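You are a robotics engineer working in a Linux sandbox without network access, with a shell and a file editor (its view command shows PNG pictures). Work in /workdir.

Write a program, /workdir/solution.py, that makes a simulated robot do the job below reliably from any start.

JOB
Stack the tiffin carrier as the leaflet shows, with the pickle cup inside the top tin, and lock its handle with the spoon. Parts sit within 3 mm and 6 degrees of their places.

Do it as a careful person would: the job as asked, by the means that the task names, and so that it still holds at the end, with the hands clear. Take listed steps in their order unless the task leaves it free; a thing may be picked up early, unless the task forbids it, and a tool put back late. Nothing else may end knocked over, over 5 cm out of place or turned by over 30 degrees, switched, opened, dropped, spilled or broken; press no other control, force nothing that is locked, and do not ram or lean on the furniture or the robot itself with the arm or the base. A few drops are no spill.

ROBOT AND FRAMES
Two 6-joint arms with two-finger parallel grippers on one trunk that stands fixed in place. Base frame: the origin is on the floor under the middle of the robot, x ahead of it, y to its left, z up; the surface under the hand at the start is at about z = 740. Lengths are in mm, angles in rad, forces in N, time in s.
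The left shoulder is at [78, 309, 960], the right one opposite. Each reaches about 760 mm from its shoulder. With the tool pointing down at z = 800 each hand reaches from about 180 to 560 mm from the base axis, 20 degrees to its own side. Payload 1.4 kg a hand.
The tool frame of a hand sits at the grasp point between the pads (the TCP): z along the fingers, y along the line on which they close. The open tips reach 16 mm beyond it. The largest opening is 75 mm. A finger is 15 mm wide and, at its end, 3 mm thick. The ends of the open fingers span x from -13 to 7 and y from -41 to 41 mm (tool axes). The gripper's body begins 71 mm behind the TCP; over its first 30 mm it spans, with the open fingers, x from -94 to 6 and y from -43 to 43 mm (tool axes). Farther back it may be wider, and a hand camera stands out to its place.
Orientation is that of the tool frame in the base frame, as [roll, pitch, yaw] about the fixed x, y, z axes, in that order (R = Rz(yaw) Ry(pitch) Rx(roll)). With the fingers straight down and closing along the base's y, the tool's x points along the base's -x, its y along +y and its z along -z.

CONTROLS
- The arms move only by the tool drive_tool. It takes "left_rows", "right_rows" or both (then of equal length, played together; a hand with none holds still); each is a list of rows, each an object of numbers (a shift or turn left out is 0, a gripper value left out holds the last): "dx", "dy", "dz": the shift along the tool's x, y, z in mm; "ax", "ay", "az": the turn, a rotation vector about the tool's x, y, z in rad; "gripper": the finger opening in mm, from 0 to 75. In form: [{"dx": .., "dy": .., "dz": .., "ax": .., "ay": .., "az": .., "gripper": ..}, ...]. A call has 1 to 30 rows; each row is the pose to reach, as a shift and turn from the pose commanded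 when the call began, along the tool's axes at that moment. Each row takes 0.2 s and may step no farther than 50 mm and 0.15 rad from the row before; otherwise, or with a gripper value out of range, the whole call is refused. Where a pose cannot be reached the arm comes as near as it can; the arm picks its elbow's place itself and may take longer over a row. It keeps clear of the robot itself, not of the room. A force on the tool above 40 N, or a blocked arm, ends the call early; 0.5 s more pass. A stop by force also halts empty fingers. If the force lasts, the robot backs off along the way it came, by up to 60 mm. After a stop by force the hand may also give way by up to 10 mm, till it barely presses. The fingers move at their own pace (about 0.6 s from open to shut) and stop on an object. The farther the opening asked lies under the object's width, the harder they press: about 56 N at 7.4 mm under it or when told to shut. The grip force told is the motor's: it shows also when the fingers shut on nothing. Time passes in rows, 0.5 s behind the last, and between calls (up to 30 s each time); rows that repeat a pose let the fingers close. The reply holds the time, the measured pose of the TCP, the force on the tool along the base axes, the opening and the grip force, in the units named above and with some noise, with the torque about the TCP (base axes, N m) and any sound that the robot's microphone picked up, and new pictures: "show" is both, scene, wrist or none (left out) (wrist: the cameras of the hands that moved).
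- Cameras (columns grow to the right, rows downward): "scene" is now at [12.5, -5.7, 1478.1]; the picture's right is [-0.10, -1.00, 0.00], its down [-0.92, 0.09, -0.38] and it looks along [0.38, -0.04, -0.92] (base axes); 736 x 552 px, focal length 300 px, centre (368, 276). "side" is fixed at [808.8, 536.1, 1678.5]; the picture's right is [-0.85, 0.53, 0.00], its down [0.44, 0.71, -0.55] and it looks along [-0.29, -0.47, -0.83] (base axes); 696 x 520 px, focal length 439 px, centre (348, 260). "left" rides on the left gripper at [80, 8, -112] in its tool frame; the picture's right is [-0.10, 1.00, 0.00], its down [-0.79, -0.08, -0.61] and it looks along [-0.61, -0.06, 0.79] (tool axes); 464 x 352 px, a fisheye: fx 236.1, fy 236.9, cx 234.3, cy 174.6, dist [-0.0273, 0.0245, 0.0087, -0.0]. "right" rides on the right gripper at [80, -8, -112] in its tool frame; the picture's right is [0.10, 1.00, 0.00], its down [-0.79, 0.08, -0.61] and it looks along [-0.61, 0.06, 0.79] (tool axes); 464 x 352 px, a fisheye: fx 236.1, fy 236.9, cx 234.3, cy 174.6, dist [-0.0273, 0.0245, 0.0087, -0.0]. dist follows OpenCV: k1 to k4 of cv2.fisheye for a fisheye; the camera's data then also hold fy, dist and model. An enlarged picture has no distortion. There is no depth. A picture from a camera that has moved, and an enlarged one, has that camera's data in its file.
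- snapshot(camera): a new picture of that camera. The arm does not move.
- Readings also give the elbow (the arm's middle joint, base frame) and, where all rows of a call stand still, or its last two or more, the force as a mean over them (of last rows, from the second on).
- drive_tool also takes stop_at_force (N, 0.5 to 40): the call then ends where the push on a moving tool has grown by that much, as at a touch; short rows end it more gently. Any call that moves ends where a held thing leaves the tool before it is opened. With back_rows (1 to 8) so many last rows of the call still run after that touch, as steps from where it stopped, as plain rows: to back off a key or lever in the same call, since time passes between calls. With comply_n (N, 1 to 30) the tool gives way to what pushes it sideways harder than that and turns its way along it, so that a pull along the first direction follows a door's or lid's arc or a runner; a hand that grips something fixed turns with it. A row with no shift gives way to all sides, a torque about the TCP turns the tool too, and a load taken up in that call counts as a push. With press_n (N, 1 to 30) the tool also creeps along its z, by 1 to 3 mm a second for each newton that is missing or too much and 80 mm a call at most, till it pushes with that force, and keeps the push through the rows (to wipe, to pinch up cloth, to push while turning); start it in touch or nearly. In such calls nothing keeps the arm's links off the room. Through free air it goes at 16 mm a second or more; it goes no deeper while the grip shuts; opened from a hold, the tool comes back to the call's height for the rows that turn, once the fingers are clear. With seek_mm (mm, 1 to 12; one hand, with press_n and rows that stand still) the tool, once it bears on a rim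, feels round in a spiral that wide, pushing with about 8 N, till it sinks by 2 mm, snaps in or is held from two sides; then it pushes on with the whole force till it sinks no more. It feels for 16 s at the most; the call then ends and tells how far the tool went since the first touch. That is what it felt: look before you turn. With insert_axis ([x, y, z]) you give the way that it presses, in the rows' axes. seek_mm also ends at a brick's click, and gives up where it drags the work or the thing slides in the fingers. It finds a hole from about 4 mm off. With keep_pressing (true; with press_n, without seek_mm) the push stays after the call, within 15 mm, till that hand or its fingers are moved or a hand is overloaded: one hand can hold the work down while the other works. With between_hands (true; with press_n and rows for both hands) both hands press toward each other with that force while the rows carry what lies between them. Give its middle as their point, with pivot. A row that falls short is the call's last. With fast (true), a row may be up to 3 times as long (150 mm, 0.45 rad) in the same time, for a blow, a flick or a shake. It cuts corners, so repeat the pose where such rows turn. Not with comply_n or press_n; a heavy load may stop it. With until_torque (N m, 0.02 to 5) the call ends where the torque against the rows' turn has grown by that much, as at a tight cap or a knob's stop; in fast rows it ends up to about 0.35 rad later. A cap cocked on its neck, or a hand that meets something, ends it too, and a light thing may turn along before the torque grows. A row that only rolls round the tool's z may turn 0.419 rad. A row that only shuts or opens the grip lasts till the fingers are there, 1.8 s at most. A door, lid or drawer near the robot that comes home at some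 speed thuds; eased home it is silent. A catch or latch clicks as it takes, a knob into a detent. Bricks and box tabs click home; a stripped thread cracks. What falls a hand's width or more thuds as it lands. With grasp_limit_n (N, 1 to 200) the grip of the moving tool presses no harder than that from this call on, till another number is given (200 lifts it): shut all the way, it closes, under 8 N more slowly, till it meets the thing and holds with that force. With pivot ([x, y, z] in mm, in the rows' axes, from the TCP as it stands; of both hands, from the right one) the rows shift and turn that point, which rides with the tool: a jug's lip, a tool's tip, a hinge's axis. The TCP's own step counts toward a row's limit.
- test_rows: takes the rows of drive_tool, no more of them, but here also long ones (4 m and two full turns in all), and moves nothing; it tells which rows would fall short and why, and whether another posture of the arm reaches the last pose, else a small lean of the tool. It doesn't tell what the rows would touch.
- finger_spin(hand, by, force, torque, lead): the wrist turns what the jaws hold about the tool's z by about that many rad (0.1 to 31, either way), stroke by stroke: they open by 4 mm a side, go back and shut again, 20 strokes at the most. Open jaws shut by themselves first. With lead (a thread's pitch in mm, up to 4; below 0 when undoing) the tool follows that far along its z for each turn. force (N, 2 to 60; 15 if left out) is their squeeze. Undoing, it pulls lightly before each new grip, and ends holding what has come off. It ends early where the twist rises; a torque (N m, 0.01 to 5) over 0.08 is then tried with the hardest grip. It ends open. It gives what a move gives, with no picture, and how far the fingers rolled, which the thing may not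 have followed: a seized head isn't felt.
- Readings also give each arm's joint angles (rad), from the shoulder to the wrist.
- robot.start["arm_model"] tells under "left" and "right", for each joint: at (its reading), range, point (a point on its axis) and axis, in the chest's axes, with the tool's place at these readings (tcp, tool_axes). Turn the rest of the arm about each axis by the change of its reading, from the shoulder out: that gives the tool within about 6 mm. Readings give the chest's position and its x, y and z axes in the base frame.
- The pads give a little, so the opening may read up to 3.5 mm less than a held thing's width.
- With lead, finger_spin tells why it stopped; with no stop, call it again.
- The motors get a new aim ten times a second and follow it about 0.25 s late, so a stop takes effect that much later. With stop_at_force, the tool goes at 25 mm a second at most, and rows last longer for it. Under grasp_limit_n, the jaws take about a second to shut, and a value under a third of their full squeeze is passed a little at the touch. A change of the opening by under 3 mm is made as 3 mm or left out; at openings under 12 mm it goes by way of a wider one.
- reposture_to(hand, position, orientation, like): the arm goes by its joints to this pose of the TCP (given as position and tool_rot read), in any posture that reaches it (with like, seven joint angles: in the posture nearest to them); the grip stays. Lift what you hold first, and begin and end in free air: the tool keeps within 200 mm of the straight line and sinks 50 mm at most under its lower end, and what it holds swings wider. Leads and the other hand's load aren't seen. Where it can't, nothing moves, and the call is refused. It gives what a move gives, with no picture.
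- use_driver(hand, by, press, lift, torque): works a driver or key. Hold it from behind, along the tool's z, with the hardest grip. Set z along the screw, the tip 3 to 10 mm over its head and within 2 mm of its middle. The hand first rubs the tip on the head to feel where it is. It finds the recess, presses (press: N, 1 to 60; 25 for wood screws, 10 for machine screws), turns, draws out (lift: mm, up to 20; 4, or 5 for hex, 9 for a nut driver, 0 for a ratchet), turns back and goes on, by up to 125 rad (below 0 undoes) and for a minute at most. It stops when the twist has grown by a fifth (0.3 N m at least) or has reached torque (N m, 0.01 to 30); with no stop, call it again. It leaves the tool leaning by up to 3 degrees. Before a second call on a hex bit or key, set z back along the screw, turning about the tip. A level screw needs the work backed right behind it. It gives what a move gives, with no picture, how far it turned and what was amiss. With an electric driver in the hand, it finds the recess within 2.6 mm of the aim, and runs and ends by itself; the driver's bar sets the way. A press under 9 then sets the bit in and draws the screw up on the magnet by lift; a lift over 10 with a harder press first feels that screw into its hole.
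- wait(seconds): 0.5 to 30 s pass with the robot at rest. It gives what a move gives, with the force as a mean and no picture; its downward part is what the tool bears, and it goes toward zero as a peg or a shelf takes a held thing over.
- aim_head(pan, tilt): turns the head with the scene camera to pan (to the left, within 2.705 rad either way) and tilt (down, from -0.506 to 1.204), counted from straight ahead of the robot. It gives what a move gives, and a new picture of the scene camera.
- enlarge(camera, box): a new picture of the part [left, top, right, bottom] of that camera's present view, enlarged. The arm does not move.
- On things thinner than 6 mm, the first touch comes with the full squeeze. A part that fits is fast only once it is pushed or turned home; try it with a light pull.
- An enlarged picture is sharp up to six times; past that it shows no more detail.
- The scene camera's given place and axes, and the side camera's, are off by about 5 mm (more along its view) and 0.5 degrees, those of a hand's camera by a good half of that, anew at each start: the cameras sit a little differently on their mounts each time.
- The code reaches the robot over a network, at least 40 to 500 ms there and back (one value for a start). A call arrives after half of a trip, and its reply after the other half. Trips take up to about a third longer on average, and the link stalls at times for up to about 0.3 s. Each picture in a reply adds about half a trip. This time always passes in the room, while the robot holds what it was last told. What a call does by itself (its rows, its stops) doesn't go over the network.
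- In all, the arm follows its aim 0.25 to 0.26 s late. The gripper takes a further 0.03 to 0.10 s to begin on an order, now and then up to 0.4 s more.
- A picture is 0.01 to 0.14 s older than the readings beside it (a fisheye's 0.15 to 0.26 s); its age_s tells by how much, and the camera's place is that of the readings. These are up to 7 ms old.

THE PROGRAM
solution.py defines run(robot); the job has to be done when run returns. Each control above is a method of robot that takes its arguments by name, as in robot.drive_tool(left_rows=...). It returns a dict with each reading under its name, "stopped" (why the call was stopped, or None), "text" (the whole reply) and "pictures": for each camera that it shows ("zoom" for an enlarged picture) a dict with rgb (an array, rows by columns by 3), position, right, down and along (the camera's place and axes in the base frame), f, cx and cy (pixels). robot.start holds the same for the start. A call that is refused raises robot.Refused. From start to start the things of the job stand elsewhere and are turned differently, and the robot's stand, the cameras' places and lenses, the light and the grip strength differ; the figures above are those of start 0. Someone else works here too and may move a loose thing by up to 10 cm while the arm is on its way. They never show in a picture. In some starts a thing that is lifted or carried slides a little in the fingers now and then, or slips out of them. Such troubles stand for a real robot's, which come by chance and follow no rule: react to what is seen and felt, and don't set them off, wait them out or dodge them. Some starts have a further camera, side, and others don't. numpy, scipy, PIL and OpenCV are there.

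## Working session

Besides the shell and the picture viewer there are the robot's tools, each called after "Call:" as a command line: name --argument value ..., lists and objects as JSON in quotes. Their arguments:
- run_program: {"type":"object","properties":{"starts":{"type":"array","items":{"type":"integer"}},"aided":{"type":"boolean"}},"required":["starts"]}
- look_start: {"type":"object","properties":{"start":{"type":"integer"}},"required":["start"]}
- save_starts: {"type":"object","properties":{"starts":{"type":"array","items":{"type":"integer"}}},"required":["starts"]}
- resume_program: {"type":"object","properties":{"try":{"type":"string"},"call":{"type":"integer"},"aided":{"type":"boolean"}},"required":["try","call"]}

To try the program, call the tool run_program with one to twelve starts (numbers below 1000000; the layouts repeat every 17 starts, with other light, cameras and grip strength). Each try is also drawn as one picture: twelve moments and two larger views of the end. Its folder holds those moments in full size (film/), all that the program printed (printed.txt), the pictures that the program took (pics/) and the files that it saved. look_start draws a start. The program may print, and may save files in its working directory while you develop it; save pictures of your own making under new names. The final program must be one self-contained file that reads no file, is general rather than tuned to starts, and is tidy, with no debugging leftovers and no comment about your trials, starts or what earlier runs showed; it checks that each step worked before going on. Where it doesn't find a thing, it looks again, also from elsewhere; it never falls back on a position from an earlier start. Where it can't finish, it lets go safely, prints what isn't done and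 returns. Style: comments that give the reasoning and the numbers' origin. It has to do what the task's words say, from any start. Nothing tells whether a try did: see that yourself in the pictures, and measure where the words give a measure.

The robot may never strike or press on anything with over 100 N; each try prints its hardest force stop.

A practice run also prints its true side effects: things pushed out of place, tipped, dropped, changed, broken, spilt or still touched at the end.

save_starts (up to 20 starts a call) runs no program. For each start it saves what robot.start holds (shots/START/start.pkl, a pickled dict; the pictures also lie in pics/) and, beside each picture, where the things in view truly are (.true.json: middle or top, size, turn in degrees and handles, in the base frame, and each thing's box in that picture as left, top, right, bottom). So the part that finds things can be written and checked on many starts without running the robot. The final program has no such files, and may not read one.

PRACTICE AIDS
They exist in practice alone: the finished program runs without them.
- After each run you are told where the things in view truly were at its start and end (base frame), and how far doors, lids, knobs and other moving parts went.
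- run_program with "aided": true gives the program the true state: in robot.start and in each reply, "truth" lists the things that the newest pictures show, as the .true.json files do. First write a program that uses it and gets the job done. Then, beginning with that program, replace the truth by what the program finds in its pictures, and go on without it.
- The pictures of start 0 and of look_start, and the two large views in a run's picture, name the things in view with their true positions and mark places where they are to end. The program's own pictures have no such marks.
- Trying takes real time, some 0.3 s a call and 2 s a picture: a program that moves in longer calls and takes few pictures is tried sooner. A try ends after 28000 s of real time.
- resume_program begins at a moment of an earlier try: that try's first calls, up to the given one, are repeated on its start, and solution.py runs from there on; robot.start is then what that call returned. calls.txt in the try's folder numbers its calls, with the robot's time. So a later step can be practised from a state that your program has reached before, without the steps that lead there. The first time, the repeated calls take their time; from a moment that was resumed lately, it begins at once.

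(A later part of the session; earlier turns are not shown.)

```bash
cd /workdir && wc -l src/*.py && cat mk.sh && ls runs | tail -20
```

```text
   171 src/10_geom.py
   543 src/20_vision.py
   340 src/30_plan.py
   230 src/40_arm.py
   283 src/50_bench.py
   626 src/60_job.py
  2193 total
#!/bin/bash
# mk.sh [extra dev files]: solution.py = src + dev hooks (+extras); mk.sh final: src only
cd /workdir
if [ "$1" = final ]; then cat src/*.py > solution.py; else cat src/*.py dev/hooks.py "$@" > solution.py; fi
python3 -c "import solution"
036_start16
036_start3
036_start5
036_start6
036_start7
036_start8
037_start7
038_start1
039_start34
039_start35
039_start36
039_start37
039_start38
039_start40
039_start41
039_start43
039_start46
039_start47
039_start49
039_start8
```

```bash
cd /workdir
cat src/60_job.py
```

```text
# --------------------------------------------------------------------- job

# Ways to a goal are lists of stops: a shift from it, in its axes laid level, and the mm allowed.
ON_TO_TABLE = [(48 * Z, np.inf), (14 * Z, 2.5)]

# Held by its shank, the spoon goes in till the fingers near the handle, 49 mm short of home.
# Its tip comes over the handle's end 102 mm before that, and to the first post 91 mm before.
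THREADED = pose((49, 0, 1.2), ON_REST[:3, :3])  # from its seat, in the middle of the window
THREADING = [(149 * X + 6 * Z, np.inf), (110 * X + 2 * Z, 1.0), (95 * X, 0.7), (84 * X, 1.3),
             (65 * X, 1.8), (33 * X, 2.5), (0 * X, 2.5)]
# In the frame's axes, where the left hand looks on meanwhile: so that it hides nothing from the
# head, and sees the shank against the table, from 50 degrees further round.
WITNESS = pose((-62, 43, 318), tool_axes(-20 * DEG, 36 * DEG, 40 * DEG))
CUP_SQUEEZE = 20  # N; the thin cup would give under the full grip


def way_down(kind, z):
    """The way to a seat at height z in the frame."""
    clear = POST_TOP - z  # how high the part must be held to pass over the posts
    if kind == "lid":
        # It passes the posts by under 2 mm, so it comes in between them from the far side,
        # where its round edge finds the gap. Its plug is 18 mm deep, and tight for the last 8.
        return [(62 * Y + 48 * Z, np.inf), (26 * Y + 26 * Z, 2.0), (23 * Z, 1.0), (12 * Z, 2.5)]
    if kind == "tin":  # its foot passes the posts' tips, then its lugs, 29 mm up, take them
        stops = [(clear + 28, np.inf), (clear + 6, 0.9), (clear - 18, 1.5),
                 *[(h, 2.0) for h in np.arange(clear - 55, 25, -50)], (9, 1.5)]
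    elif kind == "cup":  # no seat centres it, so it is steered till it stands
        stops = [(clear + 12, np.inf), (50, 2.0), (22, 1.5), (5, 1.2), (-1.5, 0.7)]
    else:
        stops = [(clear + 28, np.inf), (clear + 5, 0.8), (clear - 8, 1.8), (6, 1.8)]
    return [(height * Z, slack) for height, slack in stops]


class Move:
    """One way to bring a part to a goal, and what it costs; its stops are in the base axes."""

    def __init__(self, cost=np.inf, part=None, hand=None, grasp=None, goal=None):
        self.cost, self.part, self.hand, self.grasp, self.goal = cost, part, hand, grasp, goal
        self.stops, self.stacking = ON_TO_TABLE, False

    @property
    def lift(self):
        """How far the part is first raised; one that sits badly goes back to its first stop."""
        if self.stacking and self.part.distance(self.goal) < 40:
            return Z * (self.stops[0][0][2] + self.goal[2, 3] - self.part.place[2, 3])
        return Z * (48 if self.part.kind == "frame" else 30)  # the heavy frame sags

    def has_route(self, solids):
        tool = self.grasp.tool
        return route(self.hand, shifted(self.part.place @ tool, self.lift),
                     shifted(self.goal @ tool, self.stops[0][0]),
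                     laden_balls(self.grasp.width, self.part.kind, inv(tool)), solids) is not None


def cheapest(moves):
    return min(moves, key=lambda move: move.cost, default=Move())


class Job:
    def __init__(self, robot):
        self.rig = Rig(robot)
        self.arms = self.rig.arms
        self.bench = Bench(self.rig)
        self.site = None
        self.repeats = 0  # of the last touch on this part: pressing a lid, levelling the spoon
        self.tried = []  # the grasps used on this layer; a retry rather takes another

    # Planning

    def arrivals(self, kind, goal, solids, stops):
        """For each hand and family of grasps: (cost, grasp) for setting a part down at goal."""
        entry = np.array([shift for shift, _ in stops])
        watched = shifted(goal, entry[1])
        # The share of its edges that the gripper may well hide from the head camera.
        bearable = {"lid": 0.55, "cup": 1.0}.get(kind, 0.4)

        def further_cost(hand, grasp):
            tool = watched @ grasp.tool
            bodies = [apply(tool, body) for body in gripper_bodies(grasp.width)]
            drawn = Drawn(kind, watched, self.bench.plan.view, bodies + link_bodies(hand, tool))
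            hidden = (1 - len(drawn.pixels) / drawn.total) / bearable
            return grasp.cost + hidden**4 if hidden < 1.25 else np.inf

        return {(hand, family): found for hand in self.arms for family, found
                in best_by_family(hand, kind, goal, solids, entry, further_cost).items()}

    def direct_moves(self, part, goal, arrivals, solids):
        """The moves to goal in a single grasp, best first."""
        moves = []
        for hand in self.arms:
            for family, (cost, grasp) in best_by_family(hand, part.kind, part.place, solids).items():
                if (hand, family) in arrivals:
                    more, twin = arrivals[hand, family]
                    more += 1.5 * self.tried.count((part.kind, hand, family))
                    moves.append(Move(cost + more, part, hand, grasp,
                                      goal @ twin.tool @ inv(grasp.tool)))
        return sorted(moves, key=lambda move: move.cost)

    def move_aside(self, part, site, onward):
        """The best move to a free spot; onward(place) is the cost of going on from there."""
        bench = self.bench
        solids = bench.solids(part)
        hands = [hand for hand in self.arms if best_by_family(hand, part.kind, part.place, solids)]

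        def awkwardness(spot):  # an arm is most at ease about 330 mm ahead of its foot
            return min((norm(spot - ARM_FOOT[hand] * [1, 0.8, 0] - [330, 0, TABLE])
                        for hand in hands), default=0)

        spots, best = [], Move()
        for spot in sorted(bench.free_spots(part, site), key=awkwardness):
            if len(spots) >= 8 or best.cost < 4 + 2 * len(spots):
                break
            if all(norm(spot - other) > 60 for other in spots):
                spots.append(spot)
                for yaw in [0] if part.kind in ROUND else np.arange(-180, 0, 30) * DEG:
                    goal = level(spot, yaw) @ (OFF_REST if part.kind == "spoon" else np.eye(4))
                    arrivals = self.arrivals(part.kind, goal, solids, ON_TO_TABLE)
                    move = cheapest(self.direct_moves(part, goal, arrivals, solids))
                    if move.cost < best.cost:
                        move.cost += onward(goal)
                    if move.cost < best.cost and move.has_route(solids):
                        best = move
        return best

    def move_toward(self, part, goal, stops):
        """The move to goal, or to a spot where the part can be taken anew if that is easier."""
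        solids, stacking = self.bench.solids(part), stops is not ON_TO_TABLE
        stops = [(rot(Z * yaw_of(goal)) @ shift, slack) for shift, slack in stops]
        arrivals = self.arrivals(part.kind, goal, solids, stops)
        direct = Move()
        for move in self.direct_moves(part, goal, arrivals, solids)[:12]:
            move.stops, move.stacking = stops, stacking
            if move.has_route(solids):
                direct = move
                break
        if direct.cost < 10:
            return direct
        detour = self.move_aside(part, goal, lambda place: 3 + cheapest(self.direct_moves(
            Part(part.kind, place), goal, arrivals, solids)).cost)
        return cheapest([direct, detour])

    def blockers(self, site):
        """Loose parts so near the site that the frame, or later the hand, would lack room."""
        room = {"tin": 150, "lid": 140, "cup": 125, "handle": 165, "spoon": 0}
        return [part for part in self.bench.loose if part.distance(site) < room[part.kind]]

    def choose_site(self):
        """Where to stack: in reach of both hands, with the posts square to the head's sight.

        The camera judges depth worst, and that way the posts' tapered tips forgive the most.
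        """
        bench = self.bench
        spoons = [solid for spoon in bench.parts_of("spoon")
                  for solid in part_solids("spoon", spoon.place)]

        def cost(site):
            x, y, _ = foot = site[:3, 3]
            low, high = (min(solid.distance(foot + Z * z) for solid in bench.fixtures)
                         for z in (15, 200))
            # For a spoon close to the robot's plate, the hand has to lean toward the stack.
            lacking = max([110 - low, 0] + [np.interp(spoon.place[0, 3], (205, 245), (178, 110))
                                            - spoon.distance(foot + Z * 15) for spoon in spoons])
            reach = np.hypot(x - 60, abs(y) + 300)  # of the farther arm
            return ((max(reach - 410, 0) / 22) ** 2 + (max(350 - x, 0) / 20) ** 2
                    + (lacking / 27) ** 4 + (max(200 - high, 0) / 15) ** 2
                    + 2.5 * len(self.blockers(site)))

        return min((bench.facing_head(np.array([x, y, TABLE]))
                    for x in range(320, 500, 10) for y in range(-140, 141, 10)), key=cost)

    # Looking

    def edge_on(self, arm, part):
        """Whether a strong lean has brought the hand's camera down to the plane of the rim."""
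        sight = self.rig.camera(arm.hand)[:3, 3] - apply(part.place, Z[None] * HEIGHT["tin"])[0]
        return part.kind == "tin" and unit(sight) @ part.place[:3, 2] < np.sin(8 * DEG)

    def sight_part(self, arm, part, span):
        """Learns from the hand's camera where the tool truly is against a standing part."""
        if self.edge_on(arm, part):
            return
        hiding = arm.bodies(fingers_only=True)
        if arm.load:
            hiding.append(Part(arm.load.kind, arm.tool @ arm.load.in_hand).body)
        view = self.rig.enlarged(arm.hand, part.body, span / 2 + 4)
        fit = locate(self.bench.model(part), part.place, view, span,
                     riders=self.bench.hiders(part), bodies=hiding)
        if not (fit.good and arm.seen_at(part.place @ inv(fit.place) @ arm.tool)):
            raise Setback(f"the {part.kind} isn't where it was")

    def sight_load(self, arm):
        """Learns from the hand's camera how the load sits in the fingers."""
        load = arm.load
        if arm.opening < load.grasp.width / 2:
            raise Setback(f"the {load.kind} has slipped out")
        part = Part(load.kind, arm.tool @ load.in_hand)
        # The cup's rim shows well only against the table, so it is taken to sit as it was gripped.
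        if part.kind != "cup" and not self.edge_on(arm, part):
            view = self.rig.enlarged(arm.hand, part.body, 10)
            fit = locate(part.kind, part.place, view, 14, turn=14 * DEG,
                         bodies=arm.bodies(fingers_only=True))
            if fit.good and (fit.share > 0.7 or apart(fit.place, part.place) < 8):
                load.in_hand = inv(arm.tool) @ fit.place

    def watch(self, arm, arrived, stacking):
        """Learns where the load truly is, and the frame if stacking.

        On arrival the tool may be some centimetres off; after that it strays but little.
        """
        load, bench = arm.load, self.bench
        span, spread = (32, spreads(20, 6, 4, 5)) if arrived else (10, spreads(10, 2.5, 1.5, 3))
        # The head camera judges the height and tilt of small parts poorly. Past the cup and the
        # handle, the hand's own camera sees the stack; the spoon has the other hand as a witness.
        by_hand = stacking and load.kind in ("cup", "handle")
        witnessed = stacking and load.kind == "spoon"
        if arrived or by_hand:
            self.sight_load(arm)
        if by_hand:
            self.sight_part(arm, bench.stack[-1], span)
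            if load.kind == "cup":
                return
            spread = spreads(10, 0.8, 0.4, 5)
        part = Part(load.kind, arm.tool @ load.in_hand)
        points = np.vstack([part.body, bench.frame.body]) if stacking else part.body
        view = self.rig.enlarged("scene", points, span)
        riders = [apply(inv(part.place), body) for body in arm.bodies()]
        # With a post behind the hand, a search for the frame's turn would go astray.
        fit = locate(bench.model(part), part.place, view, span, spread,
                     0 if part.kind == "frame" else 9 * DEG, riders + bench.hiders(part))
        if witnessed and fit.good:
            fit = self.witness(fit.place, view, riders, arrived)
        if not (fit.good and arm.seen_at(fit.place @ inv(load.in_hand))):
            if arrived:
                raise Setback(f"the {load.kind} isn't seen in the hand")
            self.watch(arm, True, stacking)  # it may have slid in the fingers
        elif stacking:
            hands = [body for each in self.arms.values() for body in each.bodies()]
            fit = locate("frame", bench.frame.place, view, 8, spreads(4, 0.01, 0.001, 0.6), 0,
                         bench.hiders(bench.frame), hands + [Part(load.kind, fit.place).body])
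            if fit.share > 0.6 and fit.seen > 0.15:
                bench.frame.place = fit.place
            elif arrived and fit.share < 0.4:
                raise Setback("the frame isn't where it was")

    def post_witness(self):
        """Brings the left hand's camera to the stack, and learns its pose from the handle."""
        arm, bench = self.arms["left"], self.bench
        arm.travel(bench.frame.place @ WITNESS, bench.solids(), 75)
        self.sight_part(arm, bench.stack[-1], 40)
        arm.glide(bench.frame.place @ WITNESS)
        self.sight_part(arm, bench.stack[-1], 12)

    def witness(self, place, head_view, riders, unsure):
        """The spoon's pose by the head's view and the left hand's together."""
        spoon = Part("spoon", place)
        bodies = [apply(place, body) for body in riders + self.bench.hiders(spoon)]
        view = self.rig.enlarged("left", spoon.body, 25 if unsure else 12)
        fingers = self.arms["left"].bodies(fingers_only=True)
        sights = [("spoon", head_view, bodies), ("spoon shank", view, bodies + fingers)]
        return triangulate(place, sights, 16 if unsure else 6,
                           spreads(20, 10, 5, 5, roll=6 if unsure else 0.05))

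    # Handling

    def park(self, arm):
        """Takes the arm out of the head camera's sight, but not beyond the table's edge."""
        side = np.sign(ARM_FOOT[arm.hand][1])
        edge = abs(self.bench.table[3 if side > 0 else 2])
        swing = side * np.arcsin(np.clip((edge - 335) / 304, 0.2, 0.9))
        tool = pose(ARM_FOOT[arm.hand] + rot(Z * swing) @ (200, 0, 30), tool_axes(swing, 0))
        if apart(arm.tool, tool) > 25:
            arm.travel(tool, self.bench.solids())

    def close_on(self, move, squeeze=200):
        """Comes down on the part by the hand's camera, and grips it."""
        arm, part, grasp = self.arms[move.hand], move.part, move.grasp
        self.tried.append((part.kind, move.hand, grasp.family))
        first, over, around = part.place @ grasp.tool @ grasp.way_in
        arm.travel(first, self.bench.solids(), grasp.opening)
        self.bench.forget(part)  # whatever happens now, it will have to be looked for anew
< truncated lines 283-315 >
...t, across the way that it goes.
        spoon = load.kind == "spoon"
        lead, way = pose(-100 * X * spoon), goal[:3, 0] if spoon else Z
        for index, (shift, slack) in enumerate(stops):
            stop = inv(stood) @ shifted(goal, shift)
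            for _ in range(4):
                arm.glide(frame.place @ stop @ inv(load.in_hand), 7, slack * (1 - 0.35 * spoon), way)
                self.watch(arm, False, stacking)
                miss = apart(arm.tool @ load.in_hand @ lead, frame.place @ stop @ lead, way)
                # Once it is lined up, a wide miss means that it is caught, and mustn't be forced.
                caught = index > 0 and miss > 5.5 or frame.distance(stood) > 9
                if miss < 1.3 * slack or caught:
                    break
            if miss > 3 * slack or caught:
                raise Setback(f"the {load.kind} doesn't line up with its place")
        return frame.place @ inv(stood) @ goal

    def carry(self, move):
        """Takes the part to its goal and lets it go there."""
        kind, stacking = move.part.kind, move.stacking
        arm = self.close_on(move, CUP_SQUEEZE if kind == "cup" else 200)
        arm.glide(shifted(arm.tool, move.lift))
        self.sight_load(arm)
        outside = shifted(move.goal, move.stops[0][0]) @ inv(arm.load.in_hand)
        arm.travel(outside, self.bench.solids(move.part))
        if kind == "spoon" and stacking:
            self.thread(arm, move, outside)
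            return
        self.watch(arm, True, stacking)
        goal = self.guide(arm, move.goal, move.stops[1:], stacking)
        if move.stops[-1][0][2] > 0:  # the soft arm aims a little too low, so that it surely stands
            arm.glide(shifted(goal, -2.5 * Z) @ inv(arm.load.in_hand), stride=4)
        if stacking and kind == "lid":
            self.press_lid(arm)
        self.let_go(arm, outside)
        if not stacking:
            move.part.place = move.goal
            if kind != "frame":
                self.bench.loose.append(move.part)

    def thread(self, arm, move, outside):
        """Puts the spoon through the first window, and tips it till it all but hangs there."""
        self.post_witness()
        self.watch(arm, True, False)
        # By the head alone, the tip may be some millimetres nearer to the handle than it seems.
        before = move.stops[1][0] + 6 * move.goal[:3, 0]
        arm.glide(shifted(move.goal, before) @ inv(arm.load.in_hand))
        arm.load.way_out = outside
        self.watch(arm, True, True)
        self.guide(arm, move.goal, move.stops[1:], True)
        window = self.bench.frame.place @ pose((POST_X, 0, SILL + WINDOW / 2))
        arm.load.origin = None
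        arm.glide(window @ pose(0 * Z, rot(12 * DEG * Y)) @ inv(window) @ arm.tool, 7)
        self.let_go(arm)

    def centre_cup(self, cup):
        """Shifts the cup to the middle of its tin, just off the floor."""
        goal, solids = matched("cup", self.bench.seat(), cup.place), self.bench.solids()

        def further_cost(hand, grasp):
            return grasp.cost + strain(hand, (goal @ grasp.tool @ grasp.way_in)[None],
                                       gripper_balls(grasp.opening), solids)[0]

        move = cheapest(
            Move(cost + 1.5 * self.tried.count(("cup", hand, family)), cup, hand, grasp, goal)
            for hand in self.arms for family, (cost, grasp)
            in best_by_family(hand, "cup", cup.place, solids, None, further_cost).items())
        if move.part is None:
            raise Setback("the fingers have no room round the cup")
        arm = self.close_on(move, CUP_SQUEEZE)
        arm.glide(shifted(arm.tool, 6 * Z))
        self.guide(arm, goal, way_down("cup", 0)[-2:], True)
        self.let_go(arm, shifted(arm.tool, 80 * Z))

    def press_lid(self, arm):
        """A lid takes up to 25 N; the joints' friction may add to that, so a retry is harder."""
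        self.repeats += 1
        arm.load.origin = None  # pulling it out now would lift the tin with it
        arm.press_down(27 if self.repeats == 1 else 35)

    def let_go(self, arm, away=None):
        grasp, arm.load = arm.load.grasp, None
        arm.grip(grasp.opening)
        arm.glide(shifted(arm.tool @ grasp.way_in[1], 8 * Z), 15)
        if away is not None and away[2, 3] > arm.tool[2, 3]:
            arm.glide(away, 20)

    # The steps

    def prepare(self):
        for arm in self.arms.values():
            sure = arm.measure_mount()
            self.park(arm)
            if not sure:
                arm.measure_mount()
        self.bench.first_survey()
        self.search("spoon")  # it bears on the site
        self.site = self.choose_site()

    def set_out_frame(self):
        """One move toward having the frame stand on the site; tells if it already does."""
        site, frame = self.site, self.bench.frame
        shift, turn = offset(site, frame.place)
        if norm(shift) < 20 and norm(turn) < 12 * DEG:
            return True
        moves = [self.move_aside(part, site, lambda place: 0) for part in self.blockers(site)]
        move = cheapest(moves or [self.move_toward(frame, site, ON_TO_TABLE)])
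        if move.part is None:
            raise Setback("no way to move the frame into reach")
        self.carry(move)
        return False

    def search(self, kind):
        """The loose parts of a kind. The hands look for any that the head can't see."""
        bench = self.bench
        bench.find_loose()
        for hand, y in (("right", -40), ("left", 190), ("right", -300), ("left", 450)):
            if not bench.parts_of(kind):
                arm = self.arms[hand]
                arm.travel(pose((255, y, 985), tool_axes(0, -10 * DEG)), bench.solids(), 75)
                # The readings leave the camera some degrees off; a known part tells by how much.
                known = [part for part in bench.loose + (bench.stack[-1:] or [bench.frame])
                         if part.kind != "cup"]
                for part in sorted(known, key=lambda part: part.distance(arm.tool))[:3]:
                    with contextlib.suppress(Setback):
                        self.sight_part(arm, part, 36)
                        break
                bench.find_under(hand, kind)
                self.park(arm)
        return bench.parts_of(kind)

    def add_layer(self, tried):
        """One move toward having the next layer seated; tells if it already is."""
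        bench = self.bench
        kind, z = LAYERS[len(bench.layers)]
        top = bench.next_layer() if tried else None
        if top and bench.accept(top):
            self.repeats, self.tried = 0, []
            return True
        if top and kind == "cup":
            self.centre_cup(top)
            return False
        if tried and not top and bench.cup_has_slid():
            return False
        parts = [top] if top else self.search(kind)
        if not top and not bench.layers and not self.set_out_frame():
            return False
        seat, stops = bench.seat(), way_down(kind, z)
        move = cheapest(self.move_toward(part, seat, stops) for part in parts)
        if move.part is None:
            raise Setback(f"no {kind} is in view and in reach")
        if top and kind == "lid" and top.place[2, 3] < seat[2, 3] + 11 and tilt_of(top.place) < 5 * DEG:
            arm = self.close_on(move)  # it is in the tin, but not home
            self.press_lid(arm)
            self.let_go(arm, shifted(arm.tool, seat[:3, :3] @ stops[0][0]))
        else:
            self.carry(move)
        return False

    def lock(self, tried):
        """One move toward having the spoon through both posts; tells if it already is."""
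        bench = self.bench
        spoon, seat = tried and bench.spoon_in_posts(), bench.spoon_seat()
        if not spoon:
            move = cheapest(self.move_toward(spoon, seat @ THREADED, THREADING)
                            for spoon in self.search("spoon"))
            if move.part is None:
                raise Setback("the spoon isn't in view and in reach")
            self.carry(move)
            return False
        lie = inv(seat) @ spoon.place
        move = cheapest(Move(cost, spoon, "right", grasp, seat) for cost, grasp in best_by_family(
            "right", "bowl", spoon.place, bench.solids(), None, lambda _, g: g.cost).values())
        # The windows leave it 1.3 mm of play to each side, which counts toward the 3 mm allowed.
        if abs(lie[0, 3]) < 1.6 and abs(lie[1, 3]) < 2.2 and norm(lie[1:3, 0]) < 2.5 * DEG:
            if abs(roll_of(lie)) < 5.5 * DEG:
                return True
            self.repeats += 1
            if self.repeats > 4 or move.part is None:
                print("The handle is locked, but the spoon's bowl isn't level.")
                return True
        if move.part:
            self.slide_home(move)
        elif lie[0, 3] > 25:
            self.roll_spoon(spoon)
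        else:
            raise Setback("the spoon's bowl isn't in reach")
        return False

    def roll_spoon(self, spoon):
        """Takes the hanging spoon by its neck, and rolls it toward where its bowl can be pinched."""
        wrong = roll_of(spoon.place) - roll_of(THREADED)
        turn = np.clip(-wrong, -35 * DEG, 35 * DEG)
        grasp = Grasp("spoon", "neck", 42 * X, 9, np.pi, 20 * DEG, 0, wrong + turn / 2, (4.5, 22))
        move = Move(0, spoon, "right", grasp, spoon.place @ pose(0 * X, rot(turn * X)))
        arm = self.close_on(move)
        arm.load.origin = None
        arm.glide(move.goal @ inv(arm.load.in_hand))
        self.let_go(arm)

    def slide_home(self, move):
        """Steers the spoon into the second post, pinching its bowl so lightly that it pivots."""
        arm, seat = self.close_on(move, 8), self.bench.spoon_seat
        arm.load.origin = None
        post, righted = POST_X - SPOON_SEAT[0, 3], rot(3 * DEG * X)

        def lying():
            return inv(seat()) @ arm.tool @ arm.load.in_hand

        # Laid level, it no longer tips the handle, and shows to the left hand under the arch.
        arm.glide(seat() @ pose(lying()[0, 3] * X, righted) @ inv(arm.load.in_hand), 7)
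        self.post_witness()
        self.watch(arm, True, True)
        # It rides on the first sill like a lever. Once it lies level, that sill's height is
        # known; then its tip is aimed at the second window, which it meets 23 mm short of home.
        sill, home = 0.0, -1.3  # the opening fingers draw it back by that much
        for stops in ([(47, 2.2)], [(29, 0.8), (16, 1.6), (home, 1.6)]):
            goal = (seat() @ pose((post, 0, sill), rot(Y * (1 - sill) / (2 * POST_X)))
                    @ pose(-post * X, righted))
            self.guide(arm, goal, [(short * goal[:3, 0], slack) for short, slack in stops
                                   if short < lying()[0, 3] + 9], True)
            here = lying()
            sill = np.clip(here[2, 3] + here[2, 0] * (post - here[0, 3]), -1.5, 1.5)
        for _ in range(3):
            short = lying()[0, 3] - home
            if abs(short) < 0.7:
                break
            arm.glide(shifted(arm.tool, -short * seat()[:3, 0]), slack=0.5, loose=0 * Z)
            self.watch(arm, False, True)
        # With its bowl level it stands on an edge of its shank, and would roll over to a flat.
        # So it is left leaning on the window's side, which the bowl meets 2.1 mm off the middle.
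        across = apply(lying(), BOWL * X[None])[0, 1]
        arm.glide(shifted(arm.tool, -(3.5 + across) * seat()[:3, 1]), 2)
        self.let_go(arm)

    def recover(self):
        """Sets down whatever is held where it came from, and frees the hands."""
        arms = sorted(self.arms.values(), key=lambda arm: bool(arm.load))
        for arm in arms:
            load = arm.load
            if load and (load.origin is None or arm.opening < load.grasp.width / 2):
                arm.load = None
                arm.grip(load.grasp.opening)
            elif load and load.way_out is not None:
                arm.glide(load.way_out)
            safe = TABLE + POST_TOP + (55 if arm.load else 25)
            if arm.tool[2, 3] < safe or not arm.aim_is_sure:
                near = bool(self.bench.frame) and self.bench.frame.distance(arm.tool) < 130
                arm.rise_to(max(safe * near, arm.tool[2, 3] + (15 if near else 45)))
            if arm.load:
                self.park(arms[0])
                tool = load.origin @ inv(load.in_hand)
                frame = self.bench.frame if load.kind == "frame" else None
                arm.travel(shifted(tool, Z * 45), self.bench.solids(frame))
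                arm.shift, arm.skew = offset(load.origin_reading, load.origin @ load.grasp.tool)
                arm.glide(shifted(tool, Z * (30 if frame else 12)), slack=1.0)
                arm.follow([arm.reading_for(shifted(tool, -Z * 2))], 5, stop_at_force=15)
                self.let_go(arm)
                arm.rise_to(arm.tool[2, 3] + 30)

    def achieve(self, step):
        """Repeats a step, with a new look before each move, till it finds itself done."""
        setbacks, upset = 0, False
        for tries in range(16):
            try:
                if upset:
                    self.recover()
                    upset = False
                if tries:
                    for arm in self.arms.values():
                        self.park(arm)
                    self.bench.find_frame()
                if step(tries > 0):
                    return
            except (Setback, self.rig.robot.Refused) as setback:
                setbacks, upset = setbacks + 1, True
                if setbacks == 7:
                    raise
                print("Trying again:", setback)
        raise Setback("too many tries")

    def finish(self):
        while len(self.bench.layers) < len(LAYERS):
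            self.achieve(self.add_layer)
        self.achieve(self.lock)

    def give_up(self):
        """Frees and parks the hands. What can't be put back is lowered till it stands."""
        troubles = (Setback, self.rig.robot.Refused)
        with contextlib.suppress(*troubles):
            self.recover()
        for arm in self.arms.values():
            with contextlib.suppress(*troubles):
                if arm.load:
                    down = shifted(arm.reading, Z * (TABLE - arm.tool[2, 3]))
                    arm.follow([between(arm.reading, down, share)
                                for share in np.linspace(0.1, 1, 10)], 5, stop_at_force=12)
                    self.let_go(arm)
                self.park(arm)


def run(robot):
    job = None
    try:
        job = Job(robot)
        job.prepare()
        job.finish()
    except (Setback, robot.Refused) as setback:
        if job:
            job.give_up()
        left = [kind for kind, _ in LAYERS[len(job.bench.layers) if job else 0:]] + ["spoon"]
        print(f"Not done, as {setback}. Still to go on: {', '.join(left)}.")
```

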